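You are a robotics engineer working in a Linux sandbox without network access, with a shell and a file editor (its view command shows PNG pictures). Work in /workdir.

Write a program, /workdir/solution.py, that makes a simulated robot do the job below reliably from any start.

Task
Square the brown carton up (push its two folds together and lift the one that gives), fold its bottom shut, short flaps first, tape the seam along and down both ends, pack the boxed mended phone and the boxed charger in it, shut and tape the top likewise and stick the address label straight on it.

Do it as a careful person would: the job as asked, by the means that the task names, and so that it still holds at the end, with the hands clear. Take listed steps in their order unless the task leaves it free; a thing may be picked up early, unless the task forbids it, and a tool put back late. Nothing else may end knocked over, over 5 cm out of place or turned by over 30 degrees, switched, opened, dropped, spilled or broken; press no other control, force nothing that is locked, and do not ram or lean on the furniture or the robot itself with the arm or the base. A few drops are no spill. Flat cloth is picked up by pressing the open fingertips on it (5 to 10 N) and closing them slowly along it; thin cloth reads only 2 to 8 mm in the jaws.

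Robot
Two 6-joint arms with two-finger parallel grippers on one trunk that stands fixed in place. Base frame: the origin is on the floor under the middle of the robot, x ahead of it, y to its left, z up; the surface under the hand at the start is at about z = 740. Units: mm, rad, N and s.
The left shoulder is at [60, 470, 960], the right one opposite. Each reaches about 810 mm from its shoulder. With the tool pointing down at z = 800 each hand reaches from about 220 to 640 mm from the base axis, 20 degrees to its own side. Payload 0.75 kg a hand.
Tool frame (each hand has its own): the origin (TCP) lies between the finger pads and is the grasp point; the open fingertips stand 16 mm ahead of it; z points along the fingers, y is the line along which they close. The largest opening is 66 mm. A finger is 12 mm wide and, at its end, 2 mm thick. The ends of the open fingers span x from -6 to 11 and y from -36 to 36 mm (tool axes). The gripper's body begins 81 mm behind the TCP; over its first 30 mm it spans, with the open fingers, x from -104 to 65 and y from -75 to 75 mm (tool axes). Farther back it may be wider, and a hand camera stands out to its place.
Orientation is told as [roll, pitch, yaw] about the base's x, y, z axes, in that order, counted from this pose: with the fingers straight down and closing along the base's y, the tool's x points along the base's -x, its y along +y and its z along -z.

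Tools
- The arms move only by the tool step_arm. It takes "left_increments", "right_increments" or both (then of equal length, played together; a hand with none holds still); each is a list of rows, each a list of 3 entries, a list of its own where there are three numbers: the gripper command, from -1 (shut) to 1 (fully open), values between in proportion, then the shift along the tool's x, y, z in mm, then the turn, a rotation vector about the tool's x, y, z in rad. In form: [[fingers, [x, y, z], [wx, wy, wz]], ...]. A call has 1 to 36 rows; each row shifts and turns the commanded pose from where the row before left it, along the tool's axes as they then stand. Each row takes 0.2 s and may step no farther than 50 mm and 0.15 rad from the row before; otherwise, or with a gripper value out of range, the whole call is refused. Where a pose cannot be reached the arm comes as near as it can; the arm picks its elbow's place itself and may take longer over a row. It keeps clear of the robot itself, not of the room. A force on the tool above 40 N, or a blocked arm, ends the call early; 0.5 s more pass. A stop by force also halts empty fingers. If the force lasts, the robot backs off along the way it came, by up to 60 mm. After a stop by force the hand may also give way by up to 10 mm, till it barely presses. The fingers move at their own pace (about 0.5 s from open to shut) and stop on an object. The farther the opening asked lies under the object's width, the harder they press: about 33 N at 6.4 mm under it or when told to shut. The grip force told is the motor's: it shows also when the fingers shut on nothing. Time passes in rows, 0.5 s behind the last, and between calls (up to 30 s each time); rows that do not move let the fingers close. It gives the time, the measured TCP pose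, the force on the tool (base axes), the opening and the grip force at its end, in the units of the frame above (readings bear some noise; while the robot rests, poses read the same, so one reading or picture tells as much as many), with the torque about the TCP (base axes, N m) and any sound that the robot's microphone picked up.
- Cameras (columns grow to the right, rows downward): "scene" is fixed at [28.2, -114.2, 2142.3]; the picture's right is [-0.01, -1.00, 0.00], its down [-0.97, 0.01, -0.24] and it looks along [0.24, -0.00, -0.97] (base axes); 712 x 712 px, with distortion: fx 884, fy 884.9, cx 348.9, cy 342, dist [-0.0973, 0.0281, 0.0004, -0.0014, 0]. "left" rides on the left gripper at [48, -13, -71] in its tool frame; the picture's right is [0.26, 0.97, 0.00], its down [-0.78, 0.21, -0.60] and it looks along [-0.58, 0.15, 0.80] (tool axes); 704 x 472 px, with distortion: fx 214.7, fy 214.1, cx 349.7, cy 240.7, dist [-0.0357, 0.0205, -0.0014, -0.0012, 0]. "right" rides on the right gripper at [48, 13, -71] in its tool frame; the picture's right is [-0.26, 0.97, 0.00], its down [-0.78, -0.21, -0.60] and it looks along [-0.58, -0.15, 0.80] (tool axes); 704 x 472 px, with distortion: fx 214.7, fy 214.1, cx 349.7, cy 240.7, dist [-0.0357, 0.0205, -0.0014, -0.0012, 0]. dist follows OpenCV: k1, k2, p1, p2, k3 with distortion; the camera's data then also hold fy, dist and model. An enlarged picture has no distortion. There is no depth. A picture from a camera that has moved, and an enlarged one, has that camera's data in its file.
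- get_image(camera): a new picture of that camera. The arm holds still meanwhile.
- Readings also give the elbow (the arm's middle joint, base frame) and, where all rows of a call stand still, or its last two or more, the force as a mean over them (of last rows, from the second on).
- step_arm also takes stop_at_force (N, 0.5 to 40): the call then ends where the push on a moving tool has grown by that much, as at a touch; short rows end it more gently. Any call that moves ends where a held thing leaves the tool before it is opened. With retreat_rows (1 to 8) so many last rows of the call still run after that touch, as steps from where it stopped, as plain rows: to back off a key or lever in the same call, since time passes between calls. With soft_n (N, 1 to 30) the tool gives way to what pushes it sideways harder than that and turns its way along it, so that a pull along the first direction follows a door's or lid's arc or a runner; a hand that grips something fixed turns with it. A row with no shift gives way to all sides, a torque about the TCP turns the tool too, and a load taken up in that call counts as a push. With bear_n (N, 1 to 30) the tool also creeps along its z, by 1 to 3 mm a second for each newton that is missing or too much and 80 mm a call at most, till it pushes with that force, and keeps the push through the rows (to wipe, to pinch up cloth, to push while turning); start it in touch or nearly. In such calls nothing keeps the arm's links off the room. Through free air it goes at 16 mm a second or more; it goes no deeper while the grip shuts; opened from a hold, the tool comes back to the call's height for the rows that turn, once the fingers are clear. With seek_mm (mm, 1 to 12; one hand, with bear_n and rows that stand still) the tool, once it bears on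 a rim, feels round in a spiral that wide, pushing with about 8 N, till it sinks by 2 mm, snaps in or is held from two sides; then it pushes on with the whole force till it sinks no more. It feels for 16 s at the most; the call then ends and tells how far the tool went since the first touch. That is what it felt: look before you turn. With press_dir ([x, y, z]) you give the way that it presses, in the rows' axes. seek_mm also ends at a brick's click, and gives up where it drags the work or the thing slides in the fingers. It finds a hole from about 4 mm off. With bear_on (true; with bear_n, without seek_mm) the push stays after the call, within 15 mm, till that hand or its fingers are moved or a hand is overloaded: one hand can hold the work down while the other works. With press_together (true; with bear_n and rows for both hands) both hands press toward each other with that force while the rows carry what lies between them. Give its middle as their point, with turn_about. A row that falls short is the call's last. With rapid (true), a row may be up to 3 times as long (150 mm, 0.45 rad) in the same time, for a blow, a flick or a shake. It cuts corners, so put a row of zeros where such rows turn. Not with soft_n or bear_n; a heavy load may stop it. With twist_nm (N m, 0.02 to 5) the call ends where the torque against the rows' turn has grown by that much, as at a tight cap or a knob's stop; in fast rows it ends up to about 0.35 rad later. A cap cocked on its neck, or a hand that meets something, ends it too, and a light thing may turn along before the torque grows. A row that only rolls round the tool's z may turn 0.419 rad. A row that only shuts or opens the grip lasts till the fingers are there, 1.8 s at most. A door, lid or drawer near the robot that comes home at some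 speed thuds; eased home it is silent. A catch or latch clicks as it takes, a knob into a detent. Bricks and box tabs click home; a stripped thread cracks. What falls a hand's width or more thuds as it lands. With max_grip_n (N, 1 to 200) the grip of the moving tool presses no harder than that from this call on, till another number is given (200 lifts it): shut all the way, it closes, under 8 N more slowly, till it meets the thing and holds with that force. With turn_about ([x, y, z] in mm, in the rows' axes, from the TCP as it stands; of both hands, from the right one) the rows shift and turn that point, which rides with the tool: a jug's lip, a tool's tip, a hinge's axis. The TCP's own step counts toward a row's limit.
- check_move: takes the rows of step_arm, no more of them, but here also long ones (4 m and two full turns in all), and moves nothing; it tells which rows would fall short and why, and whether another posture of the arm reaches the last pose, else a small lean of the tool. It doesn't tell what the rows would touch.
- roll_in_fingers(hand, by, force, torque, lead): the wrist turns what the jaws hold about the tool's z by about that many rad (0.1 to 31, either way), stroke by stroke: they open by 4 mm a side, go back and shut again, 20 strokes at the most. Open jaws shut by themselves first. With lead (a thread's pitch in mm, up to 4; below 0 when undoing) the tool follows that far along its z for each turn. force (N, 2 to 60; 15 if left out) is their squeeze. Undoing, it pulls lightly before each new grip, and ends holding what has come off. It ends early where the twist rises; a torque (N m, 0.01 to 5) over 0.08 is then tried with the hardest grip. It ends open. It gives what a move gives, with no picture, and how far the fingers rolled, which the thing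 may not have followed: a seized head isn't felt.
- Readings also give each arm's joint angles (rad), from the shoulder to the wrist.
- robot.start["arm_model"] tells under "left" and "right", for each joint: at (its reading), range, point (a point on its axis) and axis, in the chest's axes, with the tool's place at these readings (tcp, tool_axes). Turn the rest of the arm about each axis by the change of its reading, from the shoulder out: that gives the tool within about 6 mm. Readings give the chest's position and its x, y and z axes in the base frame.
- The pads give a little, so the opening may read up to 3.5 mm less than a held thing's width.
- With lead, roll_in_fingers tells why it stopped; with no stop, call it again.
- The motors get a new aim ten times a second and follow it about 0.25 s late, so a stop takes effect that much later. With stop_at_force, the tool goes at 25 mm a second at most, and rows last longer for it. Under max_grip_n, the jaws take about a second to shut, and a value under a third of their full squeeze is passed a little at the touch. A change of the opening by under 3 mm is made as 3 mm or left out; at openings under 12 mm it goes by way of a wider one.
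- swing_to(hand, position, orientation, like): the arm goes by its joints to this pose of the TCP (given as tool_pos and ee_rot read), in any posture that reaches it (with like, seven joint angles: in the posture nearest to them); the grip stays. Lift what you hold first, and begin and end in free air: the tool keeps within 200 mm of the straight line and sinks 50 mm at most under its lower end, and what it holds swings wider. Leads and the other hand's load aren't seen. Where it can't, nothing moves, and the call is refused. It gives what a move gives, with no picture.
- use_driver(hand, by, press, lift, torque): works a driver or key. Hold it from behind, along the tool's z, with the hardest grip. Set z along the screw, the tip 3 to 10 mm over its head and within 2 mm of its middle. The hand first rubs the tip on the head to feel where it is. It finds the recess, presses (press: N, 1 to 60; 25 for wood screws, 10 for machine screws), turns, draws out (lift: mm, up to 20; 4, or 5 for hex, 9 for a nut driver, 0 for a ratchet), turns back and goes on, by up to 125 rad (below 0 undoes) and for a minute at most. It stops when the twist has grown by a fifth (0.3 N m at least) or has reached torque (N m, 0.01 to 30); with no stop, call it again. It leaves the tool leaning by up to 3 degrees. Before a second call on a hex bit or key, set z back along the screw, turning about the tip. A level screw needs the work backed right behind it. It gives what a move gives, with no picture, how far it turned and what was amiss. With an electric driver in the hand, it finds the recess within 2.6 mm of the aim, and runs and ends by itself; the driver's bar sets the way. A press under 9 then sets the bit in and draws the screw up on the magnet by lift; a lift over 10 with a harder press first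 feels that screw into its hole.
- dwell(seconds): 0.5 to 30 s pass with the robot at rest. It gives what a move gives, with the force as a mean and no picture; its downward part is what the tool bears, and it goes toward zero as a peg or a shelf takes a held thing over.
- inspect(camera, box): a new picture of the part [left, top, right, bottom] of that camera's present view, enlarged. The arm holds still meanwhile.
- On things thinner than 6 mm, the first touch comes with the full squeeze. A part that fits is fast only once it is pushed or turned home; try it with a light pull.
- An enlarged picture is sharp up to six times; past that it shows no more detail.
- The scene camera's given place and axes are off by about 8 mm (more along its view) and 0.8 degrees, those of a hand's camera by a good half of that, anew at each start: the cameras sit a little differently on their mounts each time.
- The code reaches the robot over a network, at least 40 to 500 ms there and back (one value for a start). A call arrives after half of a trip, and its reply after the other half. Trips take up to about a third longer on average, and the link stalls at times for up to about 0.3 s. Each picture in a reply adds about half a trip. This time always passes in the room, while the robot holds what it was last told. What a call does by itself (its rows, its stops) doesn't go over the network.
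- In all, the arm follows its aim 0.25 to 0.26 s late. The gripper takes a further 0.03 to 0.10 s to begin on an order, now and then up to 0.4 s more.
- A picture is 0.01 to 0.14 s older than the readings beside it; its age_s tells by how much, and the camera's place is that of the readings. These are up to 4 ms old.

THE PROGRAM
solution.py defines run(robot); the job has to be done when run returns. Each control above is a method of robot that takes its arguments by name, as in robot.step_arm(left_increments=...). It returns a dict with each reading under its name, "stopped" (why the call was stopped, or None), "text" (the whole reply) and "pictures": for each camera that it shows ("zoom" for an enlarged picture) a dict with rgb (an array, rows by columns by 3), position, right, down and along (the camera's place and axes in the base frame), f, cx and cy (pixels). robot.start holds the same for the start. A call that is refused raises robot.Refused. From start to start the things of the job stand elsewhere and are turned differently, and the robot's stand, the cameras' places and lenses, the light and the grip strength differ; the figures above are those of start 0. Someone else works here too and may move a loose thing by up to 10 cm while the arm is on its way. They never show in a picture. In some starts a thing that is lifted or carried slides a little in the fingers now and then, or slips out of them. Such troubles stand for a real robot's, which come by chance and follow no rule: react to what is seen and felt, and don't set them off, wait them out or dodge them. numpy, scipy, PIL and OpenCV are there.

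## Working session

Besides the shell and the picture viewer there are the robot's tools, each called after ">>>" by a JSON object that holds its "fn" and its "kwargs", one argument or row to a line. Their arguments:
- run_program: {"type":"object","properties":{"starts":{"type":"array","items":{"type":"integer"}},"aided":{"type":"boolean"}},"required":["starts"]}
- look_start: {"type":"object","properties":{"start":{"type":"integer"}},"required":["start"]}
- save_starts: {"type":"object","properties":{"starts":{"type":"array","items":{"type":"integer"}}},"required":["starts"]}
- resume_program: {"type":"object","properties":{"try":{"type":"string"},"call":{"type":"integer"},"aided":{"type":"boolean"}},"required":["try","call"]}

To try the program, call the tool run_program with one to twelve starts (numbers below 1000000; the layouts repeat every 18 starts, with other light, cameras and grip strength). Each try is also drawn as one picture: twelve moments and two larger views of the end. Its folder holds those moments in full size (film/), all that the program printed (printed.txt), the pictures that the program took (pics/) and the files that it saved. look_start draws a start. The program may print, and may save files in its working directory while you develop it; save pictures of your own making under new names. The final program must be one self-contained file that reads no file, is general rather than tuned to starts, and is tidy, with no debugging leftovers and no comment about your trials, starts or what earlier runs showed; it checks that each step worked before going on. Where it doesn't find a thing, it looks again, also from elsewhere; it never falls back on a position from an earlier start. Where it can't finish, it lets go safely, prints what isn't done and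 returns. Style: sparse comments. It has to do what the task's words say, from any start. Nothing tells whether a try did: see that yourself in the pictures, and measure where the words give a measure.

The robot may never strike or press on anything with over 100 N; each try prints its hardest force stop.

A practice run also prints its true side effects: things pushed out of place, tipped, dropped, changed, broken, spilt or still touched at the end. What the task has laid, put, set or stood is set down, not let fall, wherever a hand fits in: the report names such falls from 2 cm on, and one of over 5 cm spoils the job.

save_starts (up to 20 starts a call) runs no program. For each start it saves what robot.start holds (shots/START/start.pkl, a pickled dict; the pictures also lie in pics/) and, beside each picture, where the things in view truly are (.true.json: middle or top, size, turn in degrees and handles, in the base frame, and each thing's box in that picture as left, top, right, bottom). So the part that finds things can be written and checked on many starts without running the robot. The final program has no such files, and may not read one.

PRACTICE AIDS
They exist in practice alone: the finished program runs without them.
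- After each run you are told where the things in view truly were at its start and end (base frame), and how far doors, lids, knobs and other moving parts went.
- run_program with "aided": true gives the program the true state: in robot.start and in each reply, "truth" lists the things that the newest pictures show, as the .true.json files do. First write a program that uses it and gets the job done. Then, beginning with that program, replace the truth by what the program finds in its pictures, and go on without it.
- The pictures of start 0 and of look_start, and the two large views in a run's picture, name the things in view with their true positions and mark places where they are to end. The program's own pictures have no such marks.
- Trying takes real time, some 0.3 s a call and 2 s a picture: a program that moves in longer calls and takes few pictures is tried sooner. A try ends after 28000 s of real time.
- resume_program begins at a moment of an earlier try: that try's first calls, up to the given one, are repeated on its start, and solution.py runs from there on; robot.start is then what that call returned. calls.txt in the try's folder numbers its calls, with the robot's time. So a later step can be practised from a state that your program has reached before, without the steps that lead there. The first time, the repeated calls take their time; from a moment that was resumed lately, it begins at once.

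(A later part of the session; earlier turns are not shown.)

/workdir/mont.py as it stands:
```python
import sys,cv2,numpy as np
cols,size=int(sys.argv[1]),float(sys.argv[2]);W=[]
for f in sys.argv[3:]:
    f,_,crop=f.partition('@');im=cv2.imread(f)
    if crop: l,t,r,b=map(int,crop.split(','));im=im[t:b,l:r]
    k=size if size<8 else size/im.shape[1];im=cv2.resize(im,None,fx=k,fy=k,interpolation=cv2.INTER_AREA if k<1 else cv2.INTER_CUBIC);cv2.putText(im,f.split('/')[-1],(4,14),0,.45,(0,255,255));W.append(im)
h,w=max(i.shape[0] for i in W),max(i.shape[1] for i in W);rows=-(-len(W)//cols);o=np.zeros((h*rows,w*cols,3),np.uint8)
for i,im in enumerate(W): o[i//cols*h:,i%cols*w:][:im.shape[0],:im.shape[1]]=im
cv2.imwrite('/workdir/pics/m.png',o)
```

>>> {"fn": "run_program", "kwargs": {
  "starts": [54,55,56,57],
  "aided": true
}}

```text
start 54: the program ran to its end; ended at 1030 s after 561 calls; force stops 0; side effects: none; picture: runs/110_start54/film.png
truly, at the start (base frame, mm): boxed mended phone middle [271.0, 123.0, 765.0], turned -80.0 degrees; brown carton inside top [352.0, -96.0, 818.0], turned -108.0 degrees; boxed charger middle [446.0, 204.0, 755.0], turned -162.0 degrees; address label middle [582.0, 137.0, 815.0], turned -88.0 degrees; brown carton back wall middle [348.0, -253.0, 751.0], turned to 178.0 degrees (shut 90.0, open 0.0); brown carton back top flap middle [433.0, -280.0, 751.0], turned to 0.0 degrees (shut 90.0, open 0.0); brown carton back bottom flap middle [264.0, -225.0, 751.0], turned to 0.0 degrees (shut 90.0, open 0.0); brown carton left wall middle [406.0, -77.0, 748.0], turned to 2.0 degrees (shut 90.0, open 0.0); brown carton front top flap middle [479.0, -138.0, 742.0], turned to 0.0 degrees (shut 90.0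, open 0.0); brown carton front bottom flap middle [310.0, -82.0, 742.0], turned to 0.0 degrees (shut 90.0, open 0.0); brown carton left top flap middle [486.0, -103.0, 748.0], turned to 0.0 degrees (shut 90.0, open 0.0); brown carton left bottom flap middle [325.0, -50.0, 748.0], turned to 0.0 degrees (shut 90.0, open 0.0); red tape gun middle [394.0, -471.0, 769.0], turned 10.0 degrees; leaflet middle [730.0, -256.0, 873.0], turned -84.0 degrees
truly, at the end (base frame, mm): brown carton middle [354.0, -203.0, 866.0], turned 3.0 degrees; boxed mended phone middle [279.0, 226.0, 765.0], turned 0.0 degrees; brown carton inside top [351.0, -127.0, 911.0], turned 3.0 degrees; boxed charger middle [446.0, 204.0, 755.0], turned -162.0 degrees; address label middle [582.0, 137.0, 815.0], turned -88.0 degrees; orange press pad middle [315.0, -654.0, 767.0], turned -90.0 degrees; press pad rest middle [315.0, -654.0, 752.0], turned -90.0 degrees; bare display middle [308.0, -758.0, 766.0], turned -90.0 degrees; cracked black glass middle [324.0, -758.0, 768.0], turned -90.0 degrees; red tape gun middle [380.0, -474.0, 769.0], turned 10.0 degrees
truly, parts that move: brown carton back wall turns from 90 (shut) to 0 (open) degrees: 178 at the start, 45.9 to 178 on the way, 92.5 at the end; brown carton back top flap turns from 90 (shut) to 0 (open) degrees: 0 at the start, -0.6 to 4.7 on the way, 1.5 at the end; brown carton back bottom flap turns from 90 (shut) to 0 (open) degrees: 0 at the start, 0 to 90.4 on the way, 90.4 at the end; brown carton left wall turns from 90 (shut) to 0 (open) degrees: 2 at the start, 2 to 134.1 on the way, 87.5 at the end; brown carton front top flap turns from 90 (shut) to 0 (open) degrees: 0 at the start, -0.4 to 2.9 on the way, 0.9 at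 the end; brown carton front bottom flap turns from 90 (shut) to 0 (open) degrees: 0 at the start, -1.8 to 90.4 on the way, 90.4 at the end; brown carton left top flap turns from 90 (shut) to 0 (open) degrees: 0 at the start, 0 to 0 on the way, -0 at the end; brown carton left bottom flap turns from 90 (shut) to 0 (open) degrees: 0 at the start, 0 to 154.8 on the way, 94.5 at the end
  @324 step 9 Trying again: drop
  @350 step 10 Trying again: stopped in row 7 (right hand): the held thing left the tool; the commanded pose is now the measured one
  @375 step 10 Trying again: drop
  @431 step 11 Trying again: drop
  @486 step 12 Trying again: drop
  @525 step 13 Trying again: drop
calls 561 cpu 125

start 55: the program ran to its end; ended at 1114 s after 552 calls; force stops 1, the hardest at 43 N; side effects: none; picture: runs/110_start55/film.png
truly, at the start (base frame, mm): brown carton middle [366.0, -156.0, 742.0], turned -73.0 degrees; boxed mended phone middle [498.0, 192.0, 765.0], turned -75.0 degrees; brown carton inside top [324.0, -169.0, 818.0], turned -73.0 degrees; boxed charger middle [375.0, 31.0, 755.0], turned -5.0 degrees; address label middle [611.0, 122.0, 815.0], turned -112.0 degrees; brown carton left wall middle [356.0, -122.0, 748.0], turned to 2.0 degrees (shut 90.0, open 0.0); brown carton left top flap middle [437.0, -97.0, 748.0], turned to 0.0 degrees (shut 90.0, open 0.0); brown carton front top flap middle [451.0, -130.0, 742.0], turned to 0.0 degrees (shut 90.0, open 0.0); brown carton left bottom flap middle [275.0, -147.0, 748.0], turned to 0.0 degrees (shut 90.0, open 0.0); brown carton front bottom flap middle [281.0, -182.0, 742.0], turned to 0.0 degrees (shut 90.0, open 0.0); brown carton back wall middle [410.0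, -299.0, 751.0], turned to 178.0 degrees (shut 90.0, open 0.0); brown carton back top flap middle [495.0, -273.0, 751.0], turned to 0.0 degrees (shut 90.0, open 0.0); brown carton back bottom flap middle [325.0, -325.0, 751.0], turned to 0.0 degrees (shut 90.0, open 0.0); label feeder middle [635.0, 112.0, 777.0], turned -112.0 degrees; grey caddy middle [441.0, 390.0, 764.0], turned -90.0 degrees; red tape gun middle [444.0, -521.0, 769.0], turned 10.0 degrees
truly, at the end (base frame, mm): brown carton middle [392.0, -217.0, 866.0], turned 3.0 degrees; boxed mended phone middle [498.0, 192.0, 765.0], turned -75.0 degrees; brown carton inside top [388.0, -140.0, 911.0], turned 3.0 degrees; boxed charger middle [377.0, 211.0, 755.0], turned -30.0 degrees; address label middle [611.0, 122.0, 815.0], turned -112.0 degrees; orange press pad middle [365.0, -704.0, 767.0], turned -90.0 degrees; press pad rest middle [365.0, -704.0, 752.0], turned -90.0 degrees; red tape gun middle [431.0, -523.0, 769.0], turned 10.0 degrees; red dust blower middle [500.0, 555.0, 800.0], turned -90.0 degrees
truly, parts that move: brown carton left wall turns from 90 (shut) to 0 (open) degrees: 2 at the start, 2 to 135 on the way, 87.7 at the end; brown carton left top flap turns from 90 (shut) to 0 (open) degrees: 0 at the start, 0 to 0 on the way, 0 at the end; brown carton front top flap turns from 90 (shut) to 0 (open) degrees: 0 at the start, -4.5 to 3.1 on the way, -1.5 at the end; brown carton left bottom flap turns from 90 (shut) to 0 (open) degrees: 0 at the start, 0 to 154.9 on the way, 93.5 at the end; brown carton front bottom flap turns from 90 (shut) to 0 (open) degrees: 0 at the start, -1.3 to 90.4 on the way, 90.4 at the end; brown carton back wall turns from 90 (shut) to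 0 (open) degrees: 178 at the start, 45 to 178 on the way, 92.3 at the end; brown carton back top flap turns from 90 (shut) to 0 (open) degrees: 0 at the start, -0.4 to 6.1 on the way, 1.1 at the end; brown carton back bottom flap turns from 90 (shut) to 0 (open) degrees: 0 at the start, 0 to 90.4 on the way, 90.4 at the end
  @330 step 9 Trying again: drop
  @370 step 10 Trying again: drop
  @424 step 11 Trying again: drop
  @465 step 12 Trying again: drop
  @475 step 12 Trying again: stopped in row 9 (right hand): the force on the tool passed its limit at 43 N (the readings are from after the stop); the commanded pose is now the measured one
  @532 step 13 Trying again: drop
calls 552 cpu 161

start 56: the program ran to its end; ended at 1345 s after 634 calls; force stops 0; side effects: none; picture: runs/110_start56/film.png
truly, at the start (base frame, mm): brown carton middle [418.0, 47.0, 742.0], turned -93.0 degrees; boxed mended phone middle [243.0, 255.0, 765.0], turned -87.0 degrees; brown carton inside top [373.0, 50.0, 818.0], turned -93.0 degrees; boxed charger middle [432.0, 240.0, 755.0], turned -80.0 degrees; address label middle [533.0, 263.0, 815.0], turned -84.0 degrees; label feeder middle [559.0, 265.0, 777.0], turned -84.0 degrees; brown carton back bottom flap middle [320.0, -97.0, 751.0], turned to 0.0 degrees (shut 90.0, open 0.0); brown carton front bottom flap middle [329.0, 52.0, 742.0], turned to 0.0 degrees (shut 90.0, open 0.0); brown carton back wall middle [409.0, -103.0, 751.0], turned to 178.0 degrees (shut 90.0, open 0.0); brown carton left bottom flap middle [335.0, 87.0, 748.0], turned to 0.0 degrees (shut 90.0, open 0.0); grey caddy middle [391.0, 540.0, 764.0], turned -90.0 degrees; brown carton left wall middle [420.0, 82.0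, 748.0], turned to 2.0 degrees (shut 90.0, open 0.0); brown carton back top flap middle [497.0, -108.0, 751.0], turned to 0.0 degrees (shut 90.0, open 0.0); brown carton left top flap middle [505.0, 77.0, 748.0], turned to 0.0 degrees (shut 90.0, open 0.0); brown carton front top flap middle [507.0, 42.0, 742.0], turned to 0.0 degrees (shut 90.0, open 0.0); red dust blower middle [450.0, 705.0, 800.0], turned -90.0 degrees
truly, at the end (base frame, mm): brown carton middle [381.0, -218.0, 866.0], turned -2.0 degrees; boxed mended phone middle [267.0, 330.0, 765.0], turned -60.0 degrees; brown carton inside top [384.0, -141.0, 911.0], turned -2.0 degrees; boxed charger middle [418.0, 285.0, 755.0], turned -30.0 degrees; address label middle [533.0, 263.0, 815.0], turned -84.0 degrees; orange press pad middle [315.0, -554.0, 767.0], turned -90.0 degrees; bare display middle [308.0, -658.0, 766.0], turned -90.0 degrees; cracked black glass middle [324.0, -658.0, 768.0], turned -90.0 degrees; press pad rest middle [315.0, -554.0, 752.0], turned -90.0 degrees; display rest middle [308.0, -704.0, 752.0], turned -90.0 degrees; bare display middle [308.0, -750.0, 766.0], turned -90.0 degrees; cracked gold glass middle [324.0, -750.0, 768.0], turned -90.0 degrees; grey caddy middle [391.0, 540.0, 764.0], turned -90.0 degrees; red dust blower middle [450.0, 705.0, 800.0], turned -90.0 degrees
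truly, parts that move: brown carton back bottom flap turns from 90 (shut) to 0 (open) degrees: 0 at the start, 0 to 90.4 on the way, 90.4 at the end; brown carton front bottom flap turns from 90 (shut) to 0 (open) degrees: 0 at the start, -1.7 to 90.6 on the way, 90.6 at the end; brown carton back wall turns from 90 (shut) to 0 (open) degrees: 178 at the start, 46.5 to 178 on the way, 92.5 at the end; brown carton left bottom flap turns from 90 (shut) to 0 (open) degrees: 0 at the start, 0 to 155.1 on the way, 99.2 at the end; brown carton left wall turns from 90 (shut) to 0 (open) degrees: 2 at the start, 2 to 133.5 on the way, 87.5 at the end; brown carton back top flap turns from 90 (shut) to 0 (open) degrees: 0 at the start, -0.6 to 5 on the way, 1.5 at the end; brown carton left top flap turns from 90 (shut) to 0 (open) degrees: 0 at the start, 0 to 0 on the way, -0 at the end; brown carton front top flap turns from 90 (shut) to 0 (open) degrees: 0 at the start, -1.3 to 3.3 on the way, 0.7 at the end
  @366 step 9 Trying again: drop
  @412 step 10 Trying again: drop
  @458 step 10 Trying again: the gun was not found
  @515 step 11 Trying again: drop
  @561 step 12 Trying again: drop
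  @601 step 13 Trying again: drop
calls 634 cpu 216

start 57: the program ran to its end; ended at 1306 s after 699 calls; force stops 0; side effects: ship gun on the floor; gp pad rest0 was pushed out of place; picture: runs/110_start57/film.png
truly, at the start (base frame, mm): brown carton middle [480.0, -30.0, 742.0], turned -90.0 degrees; boxed mended phone middle [381.0, 276.0, 765.0], turned -71.0 degrees; brown carton inside top [435.0, -30.0, 818.0], turned -90.0 degrees; boxed charger middle [496.0, 266.0, 755.0], turned 115.0 degrees; address label middle [615.0, 205.0, 815.0], turned -90.0 degrees; grey caddy middle [491.0, 490.0, 764.0], turned -90.0 degrees; brown carton left bottom flap middle [395.0, 5.0, 748.0], turned to 0.0 degrees (shut 90.0, open 0.0); brown carton front bottom flap middle [391.0, -30.0, 742.0], turned to 0.0 degrees (shut 90.0, open 0.0); label feeder middle [641.0, 205.0, 777.0], turned -90.0 degrees; brown carton back bottom flap middle [391.0, -180.0, 751.0], turned to 0.0 degrees (shut 90.0, open 0.0); brown carton left wall middle [480.0, 5.0, 748.0], turned to 2.0 degrees (shut 90.0, open 0.0); brown carton back wall middle [480.0, -180.0, 751.0], turned to 178.0 degrees (shut 90.0, open 0.0); red dust blower middle [550.0, 655.0, 800.0], turned -90.0 degrees; blue spray bottle middle [630.0, 650.0, 799.0], turned -90.0 degrees; brown carton left top flap middle [565.0, 5.0, 748.0], turned to 0.0 degrees (shut 90.0, open 0.0); brown carton front top flap middle [569.0, -30.0, 742.0], turned to 0.0 degrees (shut 90.0, open 0.0)
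truly, at the end (base frame, mm): brown carton middle [274.0, -197.0, 866.0], turned -27.0 degrees; boxed mended phone middle [384.0, 315.0, 765.0], turned 30.0 degrees; brown carton inside top [309.0, -128.0, 911.0], turned -27.0 degrees; boxed charger middle [496.0, 266.0, 755.0], turned 115.0 degrees; address label middle [615.0, 205.0, 815.0], turned -90.0 degrees; orange press pad middle [432.0, -642.0, 767.0], turned -58.0 degrees; bare display middle [411.0, -722.0, 766.0], turned -90.0 degrees
truly, parts that move: brown carton left bottom flap turns from 90 (shut) to 0 (open) degrees: 0 at the start, 0 to 155.4 on the way, 94.1 at the end; brown carton front bottom flap turns from 90 (shut) to 0 (open) degrees: 0 at the start, -1.3 to 90.4 on the way, 90.3 at the end; brown carton back bottom flap turns from 90 (shut) to 0 (open) degrees: 0 at the start, 0 to 90.4 on the way, 90.4 at the end; brown carton left wall turns from 90 (shut) to 0 (open) degrees: 2 at the start, 2 to 132.9 on the way, 87.4 at the end; brown carton back wall turns from 90 (shut) to 0 (open) degrees: 178 at the start, 47.1 to 178 on the way, 92.6 at the end; brown carton left top flap turns from 90 (shut) to 0 (open) degrees: 0 at the start, 0 to 0.1 on the way, 0.1 at the end; brown carton front top flap turns from 90 (shut) to 0 (open) degrees: 0 at the start, -0.7 to 3 on the way, 0.7 at the end; brown carton back top flap turns from 90 (shut) to 0 (open) degrees: 0 at the start, -0.6 to 5.1 on the way, 1.2 at the end
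  @337 step 9 Trying again: drop
  @375 step 10 Trying again: drop
  @428 step 11 Trying again: drop
  @485 step 12 Trying again: drop
  @549 step 13 Trying again: drop
  @573 step 13 Trying again: stopped in row 36 (right hand): the held thing left the tool; the commanded pose is now the measured one
  @606 step 13 Trying again: the gun was not found
  @636 step 13 Trying again: the gun was not found
  @666 step 13 Trying again: the gun was not found
  @696 step 13 Giving up: the gun was not found
NOT DONE from 13 drop
calls 699 cpu 187
```

```bash
cd /workdir && for r in runs/110_*; do echo "== $r"; sed -n '/STEP 9/,$p' $r/log.txt | grep "DROPPED\|SEE gun\|FAILED\|SEE carton.*truth" | awk '/DROPPED/{p=1} p' | cut -c1-110 | sed 's/SEE gun//; s/ [0-9.]*s$//' | uniq -f1; done
```

```text
== runs/110_start54
324 DROPPED at [371 -422 949]
324 FAILED drop play2:2644<glide:405<travel:475<enter:486<return_gun:2299<drop:2653<step:2623
342  [423 -464 769] 10 n1 t0 sc0.74 true[416 -465 769] 11 tilt0
344  [424 -464 769] 10 n1 t0 sc0.77 true[416 -465 769] 11 tilt0
350 FAILED stopped in row 7 (right hand): the held thing left the tool; the commanded pose is now the measured
356  [428 -459 769] 7 n1 t0 sc0.76 true[420 -459 769] 8 tilt0
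375 DROPPED at [380 -355 1009]
375 FAILED drop play2:2644<glide:405<travel:475<enter:486<return_gun:2299<drop:2653<step:2623
394  [446 -463 769] 10 n1 t0 sc0.74 true[439 -463 769] 11 tilt0
410  [387 -473 769] 9 n1 t0 sc0.76 true[379 -474 769] 9 tilt0
412  [387 -473 769] 9 n1 t0 sc0.75 true[379 -474 769] 9 tilt0
431 DROPPED at [380 -354 1009]
431 FAILED drop play2:2644<glide:405<travel:475<enter:486<return_gun:2299<drop:2653<step:2623
450  [445 -463 769] 10 n1 t0 sc0.74 true[437 -464 769] 11 tilt0
466  [387 -475 769] 10 n1 t0 sc0.76 true[379 -475 769] 10 tilt0
486 DROPPED at [344 -230 1055]
486 FAILED drop play2:2644<glide:405<travel:475<enter:486<return_gun:2299<drop:2653<step:2623
506  [425 -465 769] 10 n1 t0 sc0.76 true[418 -465 769] 10 tilt0
525 DROPPED at [234 -139 1102]
525 FAILED drop play2:2644<glide:405<travel:475<enter:486<return_gun:2299<drop:2653<step:2623
545  [442 -461 769] 11 n1 t0 sc0.77 true[435 -461 769] 11 tilt0
561  [387 -474 769] 10 n1 t0 sc0.76 true[380 -474 769] 10 tilt0
== runs/110_start55
330 DROPPED at [415 -472 946]
330 FAILED drop play2:2644<glide:405<travel:475<enter:486<return_gun:2299<drop:2653<step:2623
348  [468 -513 769] 10 n1 t0 sc0.68 true[470 -514 769] 10 tilt0
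350  [468 -513 769] 10 n1 t0 sc0.69 true[470 -514 769] 10 tilt0
370 DROPPED at [414 -473 988]
370 FAILED drop play2:2644<glide:405<travel:475<enter:486<return_gun:2299<drop:2653<step:2623
388  [544 -509 769] 9 n1 t0 sc0.66 true[546 -510 769] 9 tilt0
404  [426 -523 769] 9 n1 t0 sc0.70 true[427 -524 769] 9 tilt0
424 DROPPED at [264 -165 1103]
424 FAILED drop play2:2644<glide:405<travel:475<enter:486<return_gun:2299<drop:2653<step:2623
444  [458 -517 769] 10 n1 t0 sc0.68 true[460 -517 769] 10 tilt0
465 DROPPED at [404 -306 1041]
465 FAILED drop play2:2644<glide:405<travel:475<enter:486<return_gun:2299<drop:2653<step:2623
471  [548 -148 766] -112 n-1 t0 sc0.40 true[582 -161 769] -110 tilt0
475 FAILED stopped in row 9 (right hand): the force on the tool passed its limit at 43 N (the readings are fro
482  [580 -161 769] -109 n1 t0 sc0.60 true[582 -161 769] -110 tilt0
492  [581 -395 769] -110 n1 t0 sc0.61 true[582 -394 769] -110 tilt0
508  [424 -525 769] 10 n1 t0 sc0.69 true[426 -526 769] 10 tilt0
510  [424 -525 769] 10 n1 t0 sc0.68 true[426 -526 769] 10 tilt0
532 DROPPED at [418 -472 971]
532 FAILED drop play2:2644<glide:405<travel:475<enter:486<return_gun:2299<drop:2653<step:2623
538  [438 -450 769] -36 n1 t0 sc0.68 true[439 -450 769] -36 tilt0
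552  [430 -523 769] 10 n1 t0 sc0.68 true[431 -523 769] 10 tilt0
== runs/110_start56
366 DROPPED at [369 -321 949]
366 FAILED drop play2:2644<glide:405<travel:475<enter:486<return_gun:2299<drop:2653<step:2623
384  [419 -365 769] 9 n1 t0 sc0.64 true[421 -366 769] 9 tilt0
388  [419 -365 769] 9 n1 t0 sc0.63 true[421 -366 769] 9 tilt0
412 DROPPED at [385 -347 913]
412 FAILED drop play2:2644<follow:387<go:390<return_gun:2302<drop:2653<step:2623
423  [413 -294 769] -28 n1 t0 sc0.59 true[415 -294 769] -29 tilt0
458  None
458 FAILED the gun was not found find:1678<gun:1732<g:2596<find_gun:2240<restore_gun:2252<drop:2654<step:2623
464  [199 -248 766] 149 n-1 t0 sc0.40 true[350 -332 769] -29 tilt0
480  [350 -383 769] 5 n1 t0 sc0.68 true[352 -385 769] 5 tilt0
495  [377 -375 769] 9 n1 t0 sc0.65 true[379 -376 769] 10 tilt0
499  [377 -374 769] 9 n1 t0 sc0.63 true[379 -376 769] 10 tilt0
515 DROPPED at [211 -128 1118]
515 FAILED drop play2:2644<glide:405<travel:475<enter:486<return_gun:2299<drop:2653<step:2623
539  [412 -365 769] 11 n1 t0 sc0.61 true[415 -366 769] 10 tilt0
545  [413 -365 769] 10 n1 t0 sc0.63 true[415 -366 769] 10 tilt0
561 DROPPED at [210 -127 1123]
561 FAILED drop play2:2644<glide:405<travel:475<enter:486<return_gun:2299<drop:2653<step:2623
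579  [391 -373 769] 10 n1 t0 sc0.63 true[393 -374 769] 10 tilt0
583  [391 -373 769] 10 n1 t0 sc0.65 true[393 -374 769] 10 tilt0
601 DROPPED at [368 -319 1037]
601 FAILED drop play2:2644<glide:405<travel:475<enter:486<return_gun:2299<drop:2653<step:2623
620  [467 -351 769] 11 n1 t0 sc0.59 true[469 -352 769] 11 tilt0
634  [378 -373 769] 8 n1 t0 sc0.63 true[380 -374 769] 9 tilt0
== runs/110_start57
337 DROPPED at [469 -370 951]
337 FAILED drop play2:2644<glide:405<travel:475<enter:486<return_gun:2299<drop:2653<step:2623
353  [494 -421 769] 9 n1 t0 sc0.72 true[491 -423 769] 10 tilt0
355  [494 -421 769] 9 n1 t0 sc0.74 true[491 -423 769] 10 tilt0
375 DROPPED at [470 -370 1008]
375 FAILED drop play2:2644<glide:405<travel:475<enter:486<return_gun:2299<drop:2653<step:2623
393  [559 -404 769] 10 n1 t0 sc0.74 true[556 -406 769] 11 tilt0
409  [481 -421 769] 9 n1 t0 sc0.73 true[478 -423 769] 9 tilt0
428 DROPPED at [275 -132 1137]
428 FAILED drop play2:2644<glide:405<travel:475<enter:486<return_gun:2299<drop:2653<step:2623
448  [552 -405 769] 10 n1 t0 sc0.73 true[548 -408 769] 11 tilt0
464  [483 -424 769] 10 n1 t0 sc0.75 true[480 -427 769] 11 tilt0
466  [483 -424 769] 10 n1 t0 sc0.74 true[480 -427 769] 11 tilt0
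485 DROPPED at [428 -247 1086]
485 FAILED drop play2:2644<glide:405<travel:475<enter:486<return_gun:2299<drop:2653<step:2623
504  [556 -405 769] 10 n1 t0 sc0.72 true[552 -407 769] 11 tilt0
520  [482 -422 769] 10 n1 t0 sc0.74 true[478 -425 769] 10 tilt0
524  [482 -422 769] 10 n1 t0 sc0.75 true[478 -425 769] 10 tilt0
549 DROPPED at [357 -244 1089]
549 FAILED drop play2:2644<glide:405<travel:475<enter:486<return_gun:2299<drop:2653<step:2623
555  [712 -469 766] 173 n-1 t0 sc0.58 true[397 -256 1076] -15 tilt82
565  [577 -392 766] 171 n-1 t0 sc0.45 true[576 -394 769] 172 tilt180
573 FAILED stopped in row 36 (right hand): the held thing left the tool; the commanded pose is now the measure
606  None
606 FAILED the gun was not found find:1678<gun:1732<g:2596<find_gun:2240<restore_gun:2252<drop:2654<step:2623
636  None
636 FAILED the gun was not found find:1678<gun:1732<g:2596<find_gun:2240<restore_gun:2252<drop:2654<step:2623
666  None
666 FAILED the gun was not found find:1678<gun:1732<g:2596<find_gun:2240<restore_gun:2252<drop:2654<step:2623
696  None
696 FAILED the gun was not found find:1678<gun:1732<g:2596<find_gun:2240<restore_gun:2252<drop:2654<step:2623
```

```bash
cd /workdir; sed -n '/^549 DROPPED/,/^580 /p' runs/110_start57/log.txt | cut -c1-150; echo; sed -n '/^412 DROPPED/,/^440 /p' runs/110_start56/log.txt | cut -c1-130 | tail -22; ls runs/110_start57/pics | tail -75 | head -30 | tr '\n' ' '
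```

```text
549 DROPPED at [357 -244 1089]
549 FAILED drop play2:2644<glide:405<travel:475<enter:486<return_gun:2299<drop:2653<step:2623
550 step 10 t1009 r[355 -246 1165] e[-1 -1 -0] F[1 -2 -4] Ty0.00 g0.0  
551 step 16 t1012 r[226 -570 1144] e[-2 1 1] F[2 0 -3] Ty-0.16 g0.0  
555 SEE gun [712 -469 766] 173 n-1 t0 sc0.58 true[397 -256 1076] -15 tilt82 4.9s
556 step 19 t1024 r[673 -457 889] e[0 -2 2] F[-8 -1 -1] Ty0.17 g0.0  
558 SEE confirm gun[71] 0.0s
559 step 36 t1033 r[534 -375 873] e[-0 0 0] F[0 -1 -4] Ty-0.14 g0.0  
560 step 1 t1034 r[534 -375 882] e[-0 0 -0] F[-0 -0 -3] Ty-0.10 g0.0  
561 step 19 t1038 r[228 -571 1143] e[-0 -1 1] F[2 0 2] Ty-0.11 g0.0  
565 SEE gun [577 -392 766] 171 n-1 t0 sc0.45 true[576 -394 769] 172 tilt180 5.0s
566 step 1 t1046 r[227 -571 1141] e[-1 -0 -1] F[0 0 0] Ty-0.13 g56.1  
567 step 20 t1050 r[673 -425 841] e[1 -1 1] F[-8 -0 1] Ty0.16 g56.1  
569 SEE confirm gun[43] 0.0s
570 step 6 t1053 r[672 -426 759] e[0 -2 -1] F[-6 -0 1] Ty0.15 g56.1  
571 step 1 t1055 r[674 -425 759] e[2 -1 -1] F[-8 -1 3] Ty-0.05 g21.8  
572 step 36 t1063 r[536 -429 1056] e[0 1 -3] F[-9 -1 -8] Ty-0.22 g18.5  
573 step 36 t1071 r[286 -473 864] e[-248 -44 -194] F[-0 -1 2] Ty-0.01 g5.6 thud stopped in row 36 (right hand): the held thing left the tool; the comm
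573 FAILED stopped in row 36 (right hand): the held thing left the tool; the commanded pose is now the measured one check:333<play:361<play:2509<play2
574 step 1 t1072 r[285 -473 864] e[-0 0 -0] F[-1 -0 -2] Ty-0.14 g31.0  
576 step 8 t1075 r[287 -473 945] e[1 -0 0] F[1 2 -4] Ty-0.13 g31.0  
577 step 7 t1077 r[227 -571 1143] e[-1 -1 1] F[1 -0 -3] Ty-0.13 g31.0  
582 step 1 t1083 r[227 -570 1141] e[-1 0 -1] F[-0 2 -1] Ty-0.08 g66.0  
583 step 12 t1086 r[480 -390 1003] e[0 0 0] F[-5 -0 -1] Ty0.19 g66.0  
587 step 12 t1096 r[228 -569 1143] e[1 2 0] F[3 0 2] Ty-0.14 g66.0  
589 step 13 t1100 l[378 264 1007] e[2 -1 -1] F[-4 3 -1] Ty0.17 g66.0  
593 step 5 t1103 l[341 95 992] e[-2 -1 -0] F[-3 4 -0] Ty0.15 g66.0  
597 step 21 t1109 l[227 570 1139] e[-0 -2 -0] F[2 1 3] Ty-0.14 g66.0  
599 step 14 t1113 r[375 -251 1009] e[2 -2 2] F[-4 -3 -2] Ty0.11 g66.0  
603 step 7 t1122 r[377 -479 1009] e[0 1 0] F[5 -1 1] Ty-0.14 g66.0  
606 SEE gun None 23.5s
606 FAILED the gun was not found find:1678<gun:1732<g:2596<find_gun:2240<restore_gun:2252<drop:2654<step:2623
607 step 8 t1134 r[376 -480 1088] e[-0 -1 -1] F[-4 0 -4] Ty-0.14 g66.0  
608 step 6 t1136 r[229 -570 1143] e[1 0 1] F[2 -1 3] Ty0.14 g66.0  
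613 step 12 t1143 r[479 -391 1003] e[-0 -2 1] F[-5 -1 -1] Ty0.18 g66.0  
617 step 12 t1153 r[227 -569 1143] e[-1 2 1] F[3 0 3] Ty-0.09 g66.0  
619 step 13 t1157 l[379 269 1010] e[3 3 2] F[-5 3 -2] Ty0.11 g66.0  
623 step 5 t1160 l[342 95 992] e[-1 -0 -1] F[-3 5 -2] Ty0.10 g66.0  
627 step 21 t1166 l[228 571 1141] e[0 -1 1] F[3 1 2] Ty-0.12 g66.0  
629 step 14 t1170 r[376 -250 1008] e[3 -0 -0] F[-4 -3 -1] Ty0.10 g66.0  
633 step 7 t1178 r[377 -477 1009] e[1 2 -0] F[5 -0 1] Ty-0.09 g66.0  
636 SEE gun None 22.6s
636 FAILED the gun was not found find:1678<gun:1732<g:2596<find_gun:2240<restore_gun:2252<drop:2654<step:2623
637 step 8 t1190 r[377 -479 1089] e[1 -0 0] F[-4 0 -3] Ty-0.11 g66.0  
638 step 6 t1192 r[231 -571 1142] e[3 -0 0] F[2 0 3] Ty0.14 g66.0  
643 step 12 t1199 r[482 -391 1004] e[3 -1 2] F[-6 -2 -2] Ty0.17 g66.0  
647 step 12 t1209 r[230 -570 1142] e[2 0 -1] F[4 -1 3] Ty-0.11 g66.0  
649 step 13 t1213 l[376 264 1010] e[0 -2 2] F[-4 3 -3] Ty0.16 g66.0  
653 step 5 t1216 l[345 98 993] e[2 2 -0] F[-4 4 -1] Ty0.09 g66.0  
657 step 21 t1222 l[229 569 1143] e[1 -4 3] F[3 2 3] Ty-0.16 g66.0  
659 step 14 t1226 r[374 -251 1007] e[1 -2 -1] F[-4 -4 -1] Ty0.17 g66.0  
663 step 7 t1234 r[376 -478 1008] e[-1 2 -1] F[5 -0 0] Ty-0.18 g66.0  
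666 SEE gun None 22.3s
666 FAILED the gun was not found find:1678<gun:1732<g:2596<find_gun:2240<restore_gun:2252<drop:2654<step:2623
667 step 8 t1246 r[376 -479 1089] e[-1 0 0] F[-4 -1 -4] Ty-0.14 g66.0  
668 step 6 t1248 r[229 -571 1144] e[1 -0 2] F[3 0 4] Ty0.13 g66.0  
673 step 12 t1255 r[479 -391 1004] e[0 -1 2] F[-6 -2 -1] Ty0.11 g66.0  
677 step 12 t1265 r[228 -570 1142] e[0 1 -0] F[3 -1 2] Ty-0.12 g66.0  
679 step 13 t1269 l[378 263 1008] e[2 -2 -1] F[-4 4 -2] Ty0.13 g66.0  
683 step 5 t1272 l[344 96 994] e[1 0 1] F[-4 5 -2] Ty0.11 g66.0  
687 step 21 t1278 l[230 570 1140] e[2 -2 0] F[3 1 4] Ty-0.16 g66.0  
689 step 14 t1282 r[375 -249 1009] e[2 -0 1] F[-4 -2 -1] Ty0.14 g66.0  
693 step 7 t1291 r[377 -478 1010] e[1 1 1] F[4 0 0] Ty-0.14 g66.0  
696 SEE gun None 23.5s
696 FAILED the gun was not found find:1678<gun:1732<g:2596<find_gun:2240<restore_gun:2252<drop:2654<step:2623
697 step 8 t1303 r[376 -480 1088] e[-1 -0 -0] F[-5 -1 -3] Ty-0.13 g66.0  
698 step 6 t1305 r[227 -571 1145] e[-1 -0 3] F[2 -0 4] Ty0.16 g66.0  

609 step 4 t1280 r[379 -353 901] e[3 2 5] F[-5 1 1] Ty-0.27 g21.6  
610 step 2 t1282 r[386 -362 881] e[6 4 8] F[-6 2 2] Ty-0.58 g22.0  
611 step 16 t1286 r[343 -397 768] e[-1 -0 -0] F[-0 1 5] Ty0.23 g21.6  
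612 SEE held_gun [-14 1 -2 -0 -2 0] sc0.39 true[-92 0 4 -0 3 -1] roller err[-76 -25 17] 0.5s
613 step 3 t1288 r[342 -395 768] e[2 5 3] F[-4 1 6] Ty-0.30 g21.6  
614 step 1 t1289 r[342 -396 768] e[2 -2 1] F[-3 -0 2] Ty-0.06 g66.0  
615 step 3 t1290 r[340 -399 858] e[-0 -2 1] F[-0 -1 -4] Ty-0.07 g66.0  
616 step 11 t1293 r[224 -559 1141] e[1 0 0] F[0 1 -3] Ty-0.05 g66.0  
620 SEE gun [467 -351 769] 11 n1 t0 sc0.59 true[469 -352 769] 11 tilt0 11.8s
621 step 1 t1309 r[222 -559 1139] e[-1 0 -2] F[-1 -1 -2] Ty-0.08 g56.0  
622 step 12 t1312 r[374 -390 848] e[1 -4 -1] F[2 0 2] Ty0.09 g56.0  
624 SEE confirm gun[60] 0.1s
625 step 6 t1315 r[372 -387 769] e[-1 -1 -0] F[2 -0 2] Ty0.11 g56.0  
626 step 1 t1318 r[370 -387 767] e[-3 -1 -2] F[1 -2 5] Ty-0.02 g21.6  
627 step 36 t1326 r[449 -377 1059] e[-0 -1 -5] F[-7 -1 -8] Ty-0.02 g21.6  
628 step 36 t1334 r[337 -398 944] e[1 -1 3] F[5 1 -2] Ty-0.27 g22.0  
629 step 20 t1338 r[280 -405 774] e[0 1 0] F[3 -0 0] Ty-0.04 g22.0  
630 step 1 t1340 r[279 -404 774] e[-1 2 -0] F[0 2 2] Ty-0.07 g56.0  
631 step 3 t1341 r[279 -403 855] e[-1 3 1] F[-0 1 -3] Ty-0.12 g56.0  
632 step 10 t1344 r[221 -558 1143] e[-2 1 2] F[1 -1 -3] Ty-0.06 g56.0  
634 SEE gun [378 -373 769] 8 n1 t0 sc0.63 true[380 -374 769] 9 tilt0 0.1s
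634 DONE S(386,-141,-2) z916 s[90 90] l[90 90] k1.6
657_scene.png 658_zoom.json 658_zoom.png 661_right.json 661_right.png 662_zoom.json 662_zoom.png 667_left.json 667_left.png 668_zoom.json 668_zoom.png 671_left.json 671_left.png 672_zoom.json 672_zoom.png 677_right.json 677_right.png 678_zoom.json 678_zoom.png 681_right.json 681_right.png 682_zoom.json 682_zoom.png 686_zoom.json 686_zoom.png 687_scene.json 687_scene.png 688_zoom.json 688_zoom.png 691_right.json 
```

```bash
cd /workdir && sed -n 154,312p src/f_sight.py
```

```text
class Sight:
    """Finds things in pictures, and sees how the work has come out."""

    def __init__(self, rig):
        self.rig, self.eyes = rig, Eyes(rig)
        self.table, self.found, self.doubted = {}, {}, {}
        self.last = self.near = None

    def edges(self, view, *names):
        """A view's edges, with the arms and all but the named things in the way."""
        skip = [box for name in names for box in OWN_BOXES.get(name, [name])]
        return Edges(view, [box for name, box in dict(self.rig.boxes, carton=self.rig.hull).items() if name not in skip],
                     np.vstack([arm.balls(arm.q) for arm in self.rig.arm.values()]))

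    def close_up(self, model, x, whole=None):
        points = segments(model.shape(model.make(*x))).reshape(-1, 3)
        self.near = self.edges(self.eyes.zoom((points.min(0) + points.max(0)) / 2, 250, whole), model.name)
        return self.near

    def glance(self, camera, *names):
        picture = self.edges(self.eyes.picture(camera), *names)
        points = grid(vec(410, -130, TABLE), (110, 280), 10)
        if picture.sees(points).sum() > 100:
            self.table[camera] = np.median(picture.at(points[picture.sees(points)]), 0)
        return picture

    def glances(self, model):
        """The scene camera's view, and then a hand's from above one place after another."""
        yield self.glance('scene', model.name)
        for x, y in [model.x[:2]] + [(400, y) for y in (250, 20, -230, -480)]:
            side, point = SIDES[int(y < 0)], vec(np.clip(x, 300, 600), y, TABLE)
            out = heading(azimuth(point - SHOULDER[side]))
            along = lean(out, np.interp(norm(point - SHOULDER[side]), (450, 750), (5, 35)))
            with suppress(Failed):
                self.rig.park(SIDES[side == 'left'])
                self.rig.enter(side, [Pose(point - along * 270, hand(along, across(out), out), 1.0)])
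                yield self.glance(side, model.name)

    def colour(self, name, picture, points):
        """How strongly the thing's colour shows at each point."""
        table = self.table.get(picture.view.camera, self.table['scene'])
        return (picture.at(points) - table) @ COLOURS[name] * picture.sees(points)

    def fit(self, model, picture, x=None):
        """A model's fit; it counts for less where the thing's colour is weak, or little of the gun is in view."""
        fit = fitted(model, picture, x)
        if model.name not in COLOURS:
            return fit
        box = model.shape(model.make(*fit.x)).boxes[0]
        points = box.centre + CORE * box.half @ box.R.T
        share = self.colour(model.name, picture, points).sum() / FULL_COLOUR / max(picture.sees(points).sum(), len(CORE) / 4)
        shown = fit.weight / 20 if model.name == 'gun' else 1
        return fit._replace(score=fit.score * np.clip(share, 0, 1) ** 0.5 * np.clip(shown, 0, 1))

    def patches(self, model, picture, reach):
        """Sets of places within reach where the thing may be: around the peaks of its colour, if it has one."""
        points = grid(vec(*model.x[:2], model.level), reach)
        if model.name not in COLOURS:
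            return [points.reshape(-1, 3)]
        colour, patches = cv2.blur(self.colour(model.name, picture, points), (5, 5)), []
        while colour.max() > 0.7 and len(patches) < 7:
            mask = cv2.dilate((colour > 0.65 * colour.max()).astype(np.uint8), np.ones((7, 7)))
            labels = cv2.connectedComponents(mask)[1]
            patch = labels == labels.flat[colour.argmax()]
            patches.append(points[patch])
            colour[patch] = 0
        return patches

    def likeliest(self, models, picture, patches, turns):
        """Models and their fits, the best first."""
        found = []
        for model in models:
            def shape(*x):
                return model.shape(model.make(*x, *model.x[3:]))
            starts = [x for places in patches(model) for x in search(picture, shape, places, model.x[2] + turns)]
            found += [(model, self.fit(model, picture, (*x, *model.x[3:]))) for x in [model.x[:3]] + starts]
        return sorted(found, key=lambda k: -k[1].score)

    def find(self, models, reach, turns):
        """The thing as one of its models has it: where it is expected, or else wherever it is seen."""
        fit = self.fit(models[0], self.close_up(models[0], models[0].x))
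        if fit.score > SURE:
            return self.keep(models[0], fit)
        for picture in self.glances(models[0]):
            found = self.likeliest(models, picture, lambda model: self.patches(model, picture, reach), turns)[:3]
            near = self.close_up(found[0][0], found[0][1].x, picture.view)
            model, fit = max([(model, self.fit(model, near, fit.x)) for model, fit in found], key=lambda k: k[1].score)
            if fit.score > LIKELY:
                return self.keep(model, fit)
        raise Failed(f'the {model.name} was not found')

    def keep(self, model, fit):
        self.found[model.name] = model._replace(x=fit.x), fit.score
        return model.make(*fit.x)

    def survey(self):
        rig = self.rig
        self.eyes.calibrate()
        self.glance('scene')
        leaflet = self.find([leaflet_model((650, -200, 0))], (180, 220), np.arange(-12, 13, 2))
        rig.boxes['leaflet'] = Box(leaflet.p + leaflet.R @ vec(22, 0, 153), leaflet.R, vec(24, 212, 154))
        label = self.label(Frame(vec(550, 150, TABLE), np.eye(3)))
        rig.boxes.update(feeder_boxes(label))
        fixed = dict(rig.boxes)
        items = {name: self.item(name, Box(vec(400, 150, TABLE), np.eye(3), size / 2)) for name, size in ITEMS.items()}
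        gun = self.gun(Frame(vec(250, -500, TABLE), np.eye(3)), GUN_RESTS[:1])
        rig.boxes.update(items, **gun_boxes(gun))
        flat = self.last = self.find([carton_model(Lying(400, -100, -90, FLAT_ANGLE))], (190, 220), np.arange(-39, 40, 3))
        rig.park()
        return Layout(flat, items, gun, label, fixed, *self.bare_table(items))

    def bare_table(self, items):
        """The table's front edge, and the points where it is not seen to be bare."""
        picture, points = self.glance('scene'), grid(vec(400, 100, TABLE), (300, 500))
        tone = picture.at(points) - self.table['scene']
        taken = ~picture.sees(points) | (tone[..., 0] < -0.25) & (tone[..., 1] + tone[..., 2] < -0.25) | (tone[..., 0] < -0.8)
        taken &= ~hidden(points, picture.view.c, [box._replace(half=box.half + 5) for box in items.values()])
        taken = cv2.morphologyEx(taken.astype(np.uint8), cv2.MORPH_OPEN, np.ones((3, 3))) > 0
        kept = cv2.erode(taken.astype(np.uint8), np.ones((3, 3))) == 0
        kept[::3, ::3] = True
        clutter = points[taken & kept]
        return np.median(points[taken.argmin(0), 0, 0]), np.c_[clutter, np.zeros(len(clutter))]

    def carton(self, guess):
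        """The carton, which is near the guess unless a step has left it as it was before."""
        lying = isinstance(self.last, Lying)
        states = [guess, self.last] + ([self.last._replace(angle=30)] if lying else [])
        carton = self.find([carton_model(state) for state in dict.fromkeys(states)], 130, np.arange(-88, 92, 4))
        model = carton_model(carton)
        best = fitted(model, self.near)
        hinges = [(0, 45, 93)] * 2 + [(-20, 0, 25, 53)] * 2
        for k, angles in [(3, range(2, 115, 16))] if isinstance(carton, Lying) else zip(range(4, len(best.x)), hinges):
            for angle in angles:
                if abs(best.x[k] - angle) > 15:
                    other = fitted(model, self.near, np.r_[best.x[:k], angle, best.x[k + 1:]], rounds=((8, 1.5), (5, 0.9)))
                    best = other if other.score > best.score + 0.03 and other.weight > best.weight else best
        self.last = self.keep(model, best)
        return self.last

    def item(self, name, guess):
        return self.find(item_models(name, guess, TABLE), (350, 600), np.arange(0, 180, 6))

    def gun(self, guess, rests=GUN_RESTS):
        return self.find([gun_model(guess, *rest) for rest in rests], (500, 500), np.arange(0, 360, 3))

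    def label(self, guess):
        return self.find([feeder_model(placing(*guess))], (200, 300), np.arange(-50, 51, 5))

    def confirm(self, name, *sides):
        """Fails if the thing is no longer seen where it was found, unless that doubt has just proved idle."""
        model, score = self.found[name]
        if norm(self.doubted.pop(name, np.inf) - model.x[:2]) < 5:
            return
        for camera in ('scene',) + sides:
            fit = fitted(model, self.close_up(model, model.x) if camera == 'scene' else self.glance(camera, name))
            if fit.score > 0.55 * score and norm(fit.x[:2] - model.x[:2]) < 7:
                return
        self.doubted[name] = model.x[:2]
        raise Failed(f'the {name} may have been moved')
```

```bash
cd /workdir && ls runs/110_start57/pics | grep -E "^5(5[0-9]|6[0-9]|7[0-9]|8[0-9])_.*png" | tr '\n' ' '; echo; grep -n "SEE gun\|SEE carton" runs/110_start56/log.txt | sed -n '/^[0-9]*:412/,$p' | head -3; sed -n '/^423 SEE/,/^464 /p' runs/110_start56/log.txt | cut -c1-120 | head -14; python3 mont.py 3 0.6 $(ls runs/110_start57/pics/5{54,64,80}_scene.png runs/110_start57/pics/5{53,63,79,81}_scene.png 2>/dev/null | head -3)
```

```text
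553_zoom.png 563_zoom.png 564_scene.png 565_zoom.png 566_zoom.png 567_scene.png 568_zoom.png 569_zoom.png 573_zoom.png 578_right.png 
423 SEE gun [413 -294 769] -28 n1 t0 sc0.59 true[415 -294 769] -29 tilt0 15.8s
424 step 1 t871 r[423 -360 1004] e[-1 -0 -4] F[1 -0 1] Ty0.04 g0.0  
425 step 13 t874 r[446 -305 888] e[1 -1 0] F[1 1 2] Ty0.11 g0.0  
427 SEE confirm gun[67] 0.0s
428 step 29 t882 r[377 -346 882] e[0 -2 -0] F[-1 -0 -4] Ty-0.06 g0.0  
429 step 12 t885 r[223 -560 1142] e[-1 -0 1] F[2 0 -3] Ty-0.10 g0.0  
434 step 1 t900 r[222 -559 1140] e[-1 1 -1] F[-1 1 0] Ty-0.07 g66.0  
435 step 12 t903 r[417 -317 1009] e[1 -0 2] F[-4 -3 -1] Ty0.11 g66.0  
439 step 12 t914 r[224 -558 1141] e[0 1 0] F[3 -1 4] Ty-0.07 g66.0  
441 step 13 t918 l[376 265 1009] e[1 -0 1] F[-4 3 -0] Ty0.14 g65.6  
445 step 5 t922 l[343 96 992] e[1 -0 -1] F[-3 4 -1] Ty-0.02 g65.6  
449 step 21 t934 l[223 567 1141] e[-0 -3 1] F[1 0 3] Ty-0.12 g65.6  
451 step 14 t939 r[373 -250 1008] e[-0 -1 -0] F[-5 -3 -2] Ty0.10 g66.0  
455 step 7 t948 r[377 -479 1010] e[0 0 1] F[6 0 2] Ty0.03 g66.0  
```

View /workdir/pics/m.png

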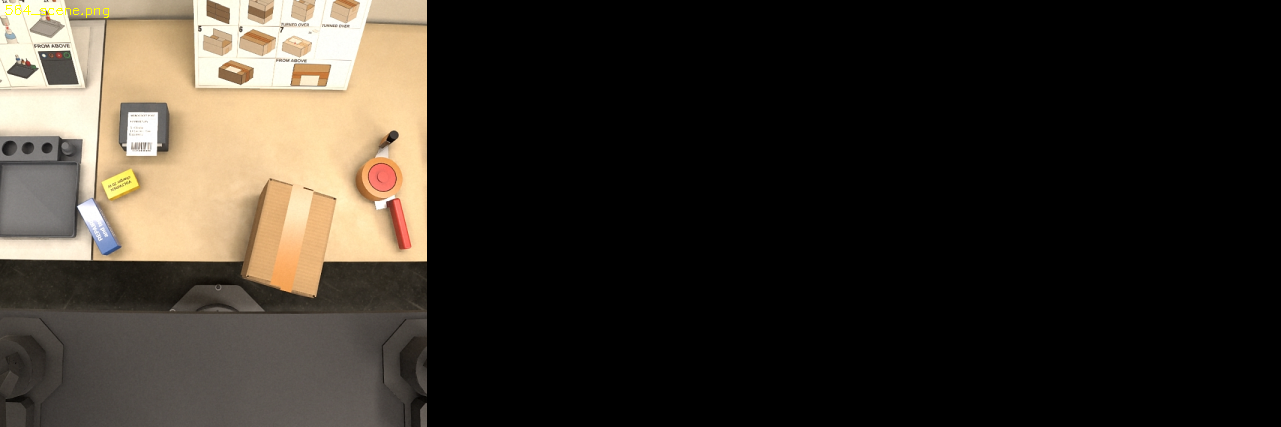

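```bash
cd /workdir && ls runs/110_start57/pics | grep -E "^(59|60|61|62|63)[0-9]_.*png" | tr '\n' ' '; echo; ls runs/110_start56/pics | grep -E "^4[4-9][0-9]_.*png" | tr '\n' ' '; grep "SEE carton" runs/110_start57/log.txt | tail -6 | cut -c1-120; cat dev/off2.py | head -50
```

```text
598_zoom.png 599_scene.png 600_zoom.png 603_zoom.png 608_zoom.png 609_scene.png 610_zoom.png 614_zoom.png 624_zoom.png 625_scene.png 626_zoom.png 630_right.png 631_zoom.png 636_left.png 637_zoom.png 
442_right.png 455_right.png 463_zoom.png 464_scene.png 465_zoom.png 469_right.png 470_zoom.png 474_zoom.png 478_zoom.png 479_scene.png 480_zoom.png 484_right.png 485_zoom.png 490_left.png 491_zoom.png 494_left.png 495_zoom.png 314 SEE carton S(401,-158,-2) z916 s[90 90] l[90 90] k2.5 sc0.57 err[4 3 0] true k2.5 0.2s
316 SEE carton S(401,-158,-2) z916 s[90 90] l[90 90] k2.4 sc0.57 err[4 3 0] true k2.5 0.2s
354 SEE carton S(400,-158,-2) z916 s[90 90] l[90 90] k2.4 sc0.57 err[4 3 0] true k2.5 0.2s
410 SEE carton S(400,-158,-2) z916 s[90 90] l[90 90] k2.4 sc0.58 err[4 3 0] true k2.5 0.2s
465 SEE carton S(400,-158,-2) z916 s[90 90] l[90 90] k2.5 sc0.58 err[3 3 0] true k2.5 0.2s
523 SEE carton S(352,-143,-14) z916 s[90 90] l[90 90] k2.6 sc0.56 err[4 3 -0] true k2.6 2.5s
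exec(open('rec.py').read())
def crop(v,centre,half,n=712):
    reach=min(half*v.f[0]/norm(centre-v.c),v.size.min()/2-1);m=np.clip(v.project(centre),reach,v.size-reach);d=unit(np.r_[(m-v.middle)/v.f,1])
    w=View.__new__(View);w.__dict__.update(v.__dict__);k=n/2/reach;w.f=v.f*k;w.middle=(v.middle-m)*k+n/2;w.size=vec(n,n)
    w.rgb=cv2.warpAffine(v.rgb,np.array([[k,0,n/2-m[0]*k],[0,k,n/2-m[1]*k]]),(n,n),flags=cv2.INTER_CUBIC);return w
class FakeEyes:
    def __init__(s,views): s.views=views;s.n=0
    def calibrate(s): pass
    def picture(s,camera):
        c=[v for v in s.views if v.camera==camera]
        return min(c,key=lambda v:v.f[0]) if camera=='scene' else c[-1]
    def zoom(s,centre,half,whole=None):
        s.n+=1;c=[v for v in s.views if v.camera=='scene' and v.inside(v.project(centre+vec((1,1,0),(1,-1,0),(-1,1,0),(-1,-1,0))*half*.55)).all()]
        v=max(c,key=lambda v:v.f[0]) if c else s.picture('scene');return crop(v,centre,half)
class FakeRig:
    def __init__(s,arm): s.arm,s.boxes,s.hull=arm,{'platform':PLATFORM},TABLE_TOP
    def park(s,*a): pass
    def enter(s,*a): print('  [elsewhere]',end='');raise Failed()
def sight(r):
    s=Sight.__new__(Sight);s.rig=FakeRig(r['arm']);s.eyes=FakeEyes(r['views']);s.table={};s.found={};s.doubted={};s.last=None;return s
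SC=[]
_f=fitted
def fitted(m,p,x=None,**o):
    f=_f(m,p,x,**o);SC.append((m,[p],f));return f
```

```bash
cd /workdir && python3 mont.py 3 0.62 runs/110_start57/pics/{599,609,625}_scene.png runs/110_start56/pics/{464,479}_scene.png runs/110_start56/pics/480_zoom.png; sed -n '/^464 SEE gun/,/^500 /p' runs/110_start57/log.txt | cut -c1-120 | sed -n '18,44p'
```

```text
481 step 4 t889 r[200 -127 1137] e[-3 3 0] F[-4 -2 -5] Ty0.34 g21.8  
482 step 4 t890 r[296 -141 1134] e[-2 3 -1] F[-4 -2 -5] Ty0.30 g21.8  
483 step 4 t892 r[387 -200 1108] e[-3 2 -2] F[-5 -0 -4] Ty0.29 g21.8  
484 step 2 t893 r[427 -246 1087] e[-0 2 -5] F[-5 1 -4] Ty0.29 g21.8  
485 DROPPED at [428 -247 1086]
485 FAILED drop play2:2644<glide:405<travel:475<enter:486<return_gun:2299<drop:2653<step:2623
486 step 4 t897 r[426 -249 1135] e[-2 -1 -1] F[1 -1 -7] Ty0.40 g29.0  
487 step 3 t898 r[424 -249 1171] e[-2 -0 0] F[2 1 -7] Ty0.38 g29.0  
488 step 4 t900 r[467 -307 1056] e[-4 0 -4] F[0 1 -3] Ty0.39 g29.0  
489 step 4 t901 r[470 -369 954] e[-1 1 1] F[1 0 -0] Ty0.09 g24.8  
491 SEE held_gun [-7 -0 3 -0 -1 12] sc0.41 true[-67 -15 5 0 4 9] roller err[-49 -5 42] 0.4s
492 step 4 t904 r[473 -385 936] e[-4 -0 -5] F[-5 2 -2] Ty0.45 g24.1  
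493 step 4 t905 r[487 -407 901] e[1 1 3] F[-5 2 -1] Ty0.02 g23.4  
494 step 2 t906 r[494 -417 882] e[0 -2 3] F[-6 2 0] Ty-0.02 g22.1  
495 step 16 t910 r[452 -445 773] e[-1 0 -0] F[5 1 -5] Ty0.20 g21.8  
496 SEE held_gun [-9 1 2 -1 -8 -1] sc0.44 true[-65 2 1 0 -1 -0] roller err[-53 -22 21] 0.4s
497 step 5 t912 r[452 -443 773] e[1 5 3] F[-5 1 1] Ty-0.32 g21.8  
498 step 1 t914 r[452 -443 773] e[1 5 3] F[-2 0 0] Ty-0.15 g65.7  
499 step 3 t915 r[451 -443 862] e[0 2 -1] F[-1 -0 -3] Ty-0.13 g65.7  
500 step 13 t918 r[226 -569 1142] e[-2 2 -0] F[3 -1 4] Ty-0.11 g65.7  
```

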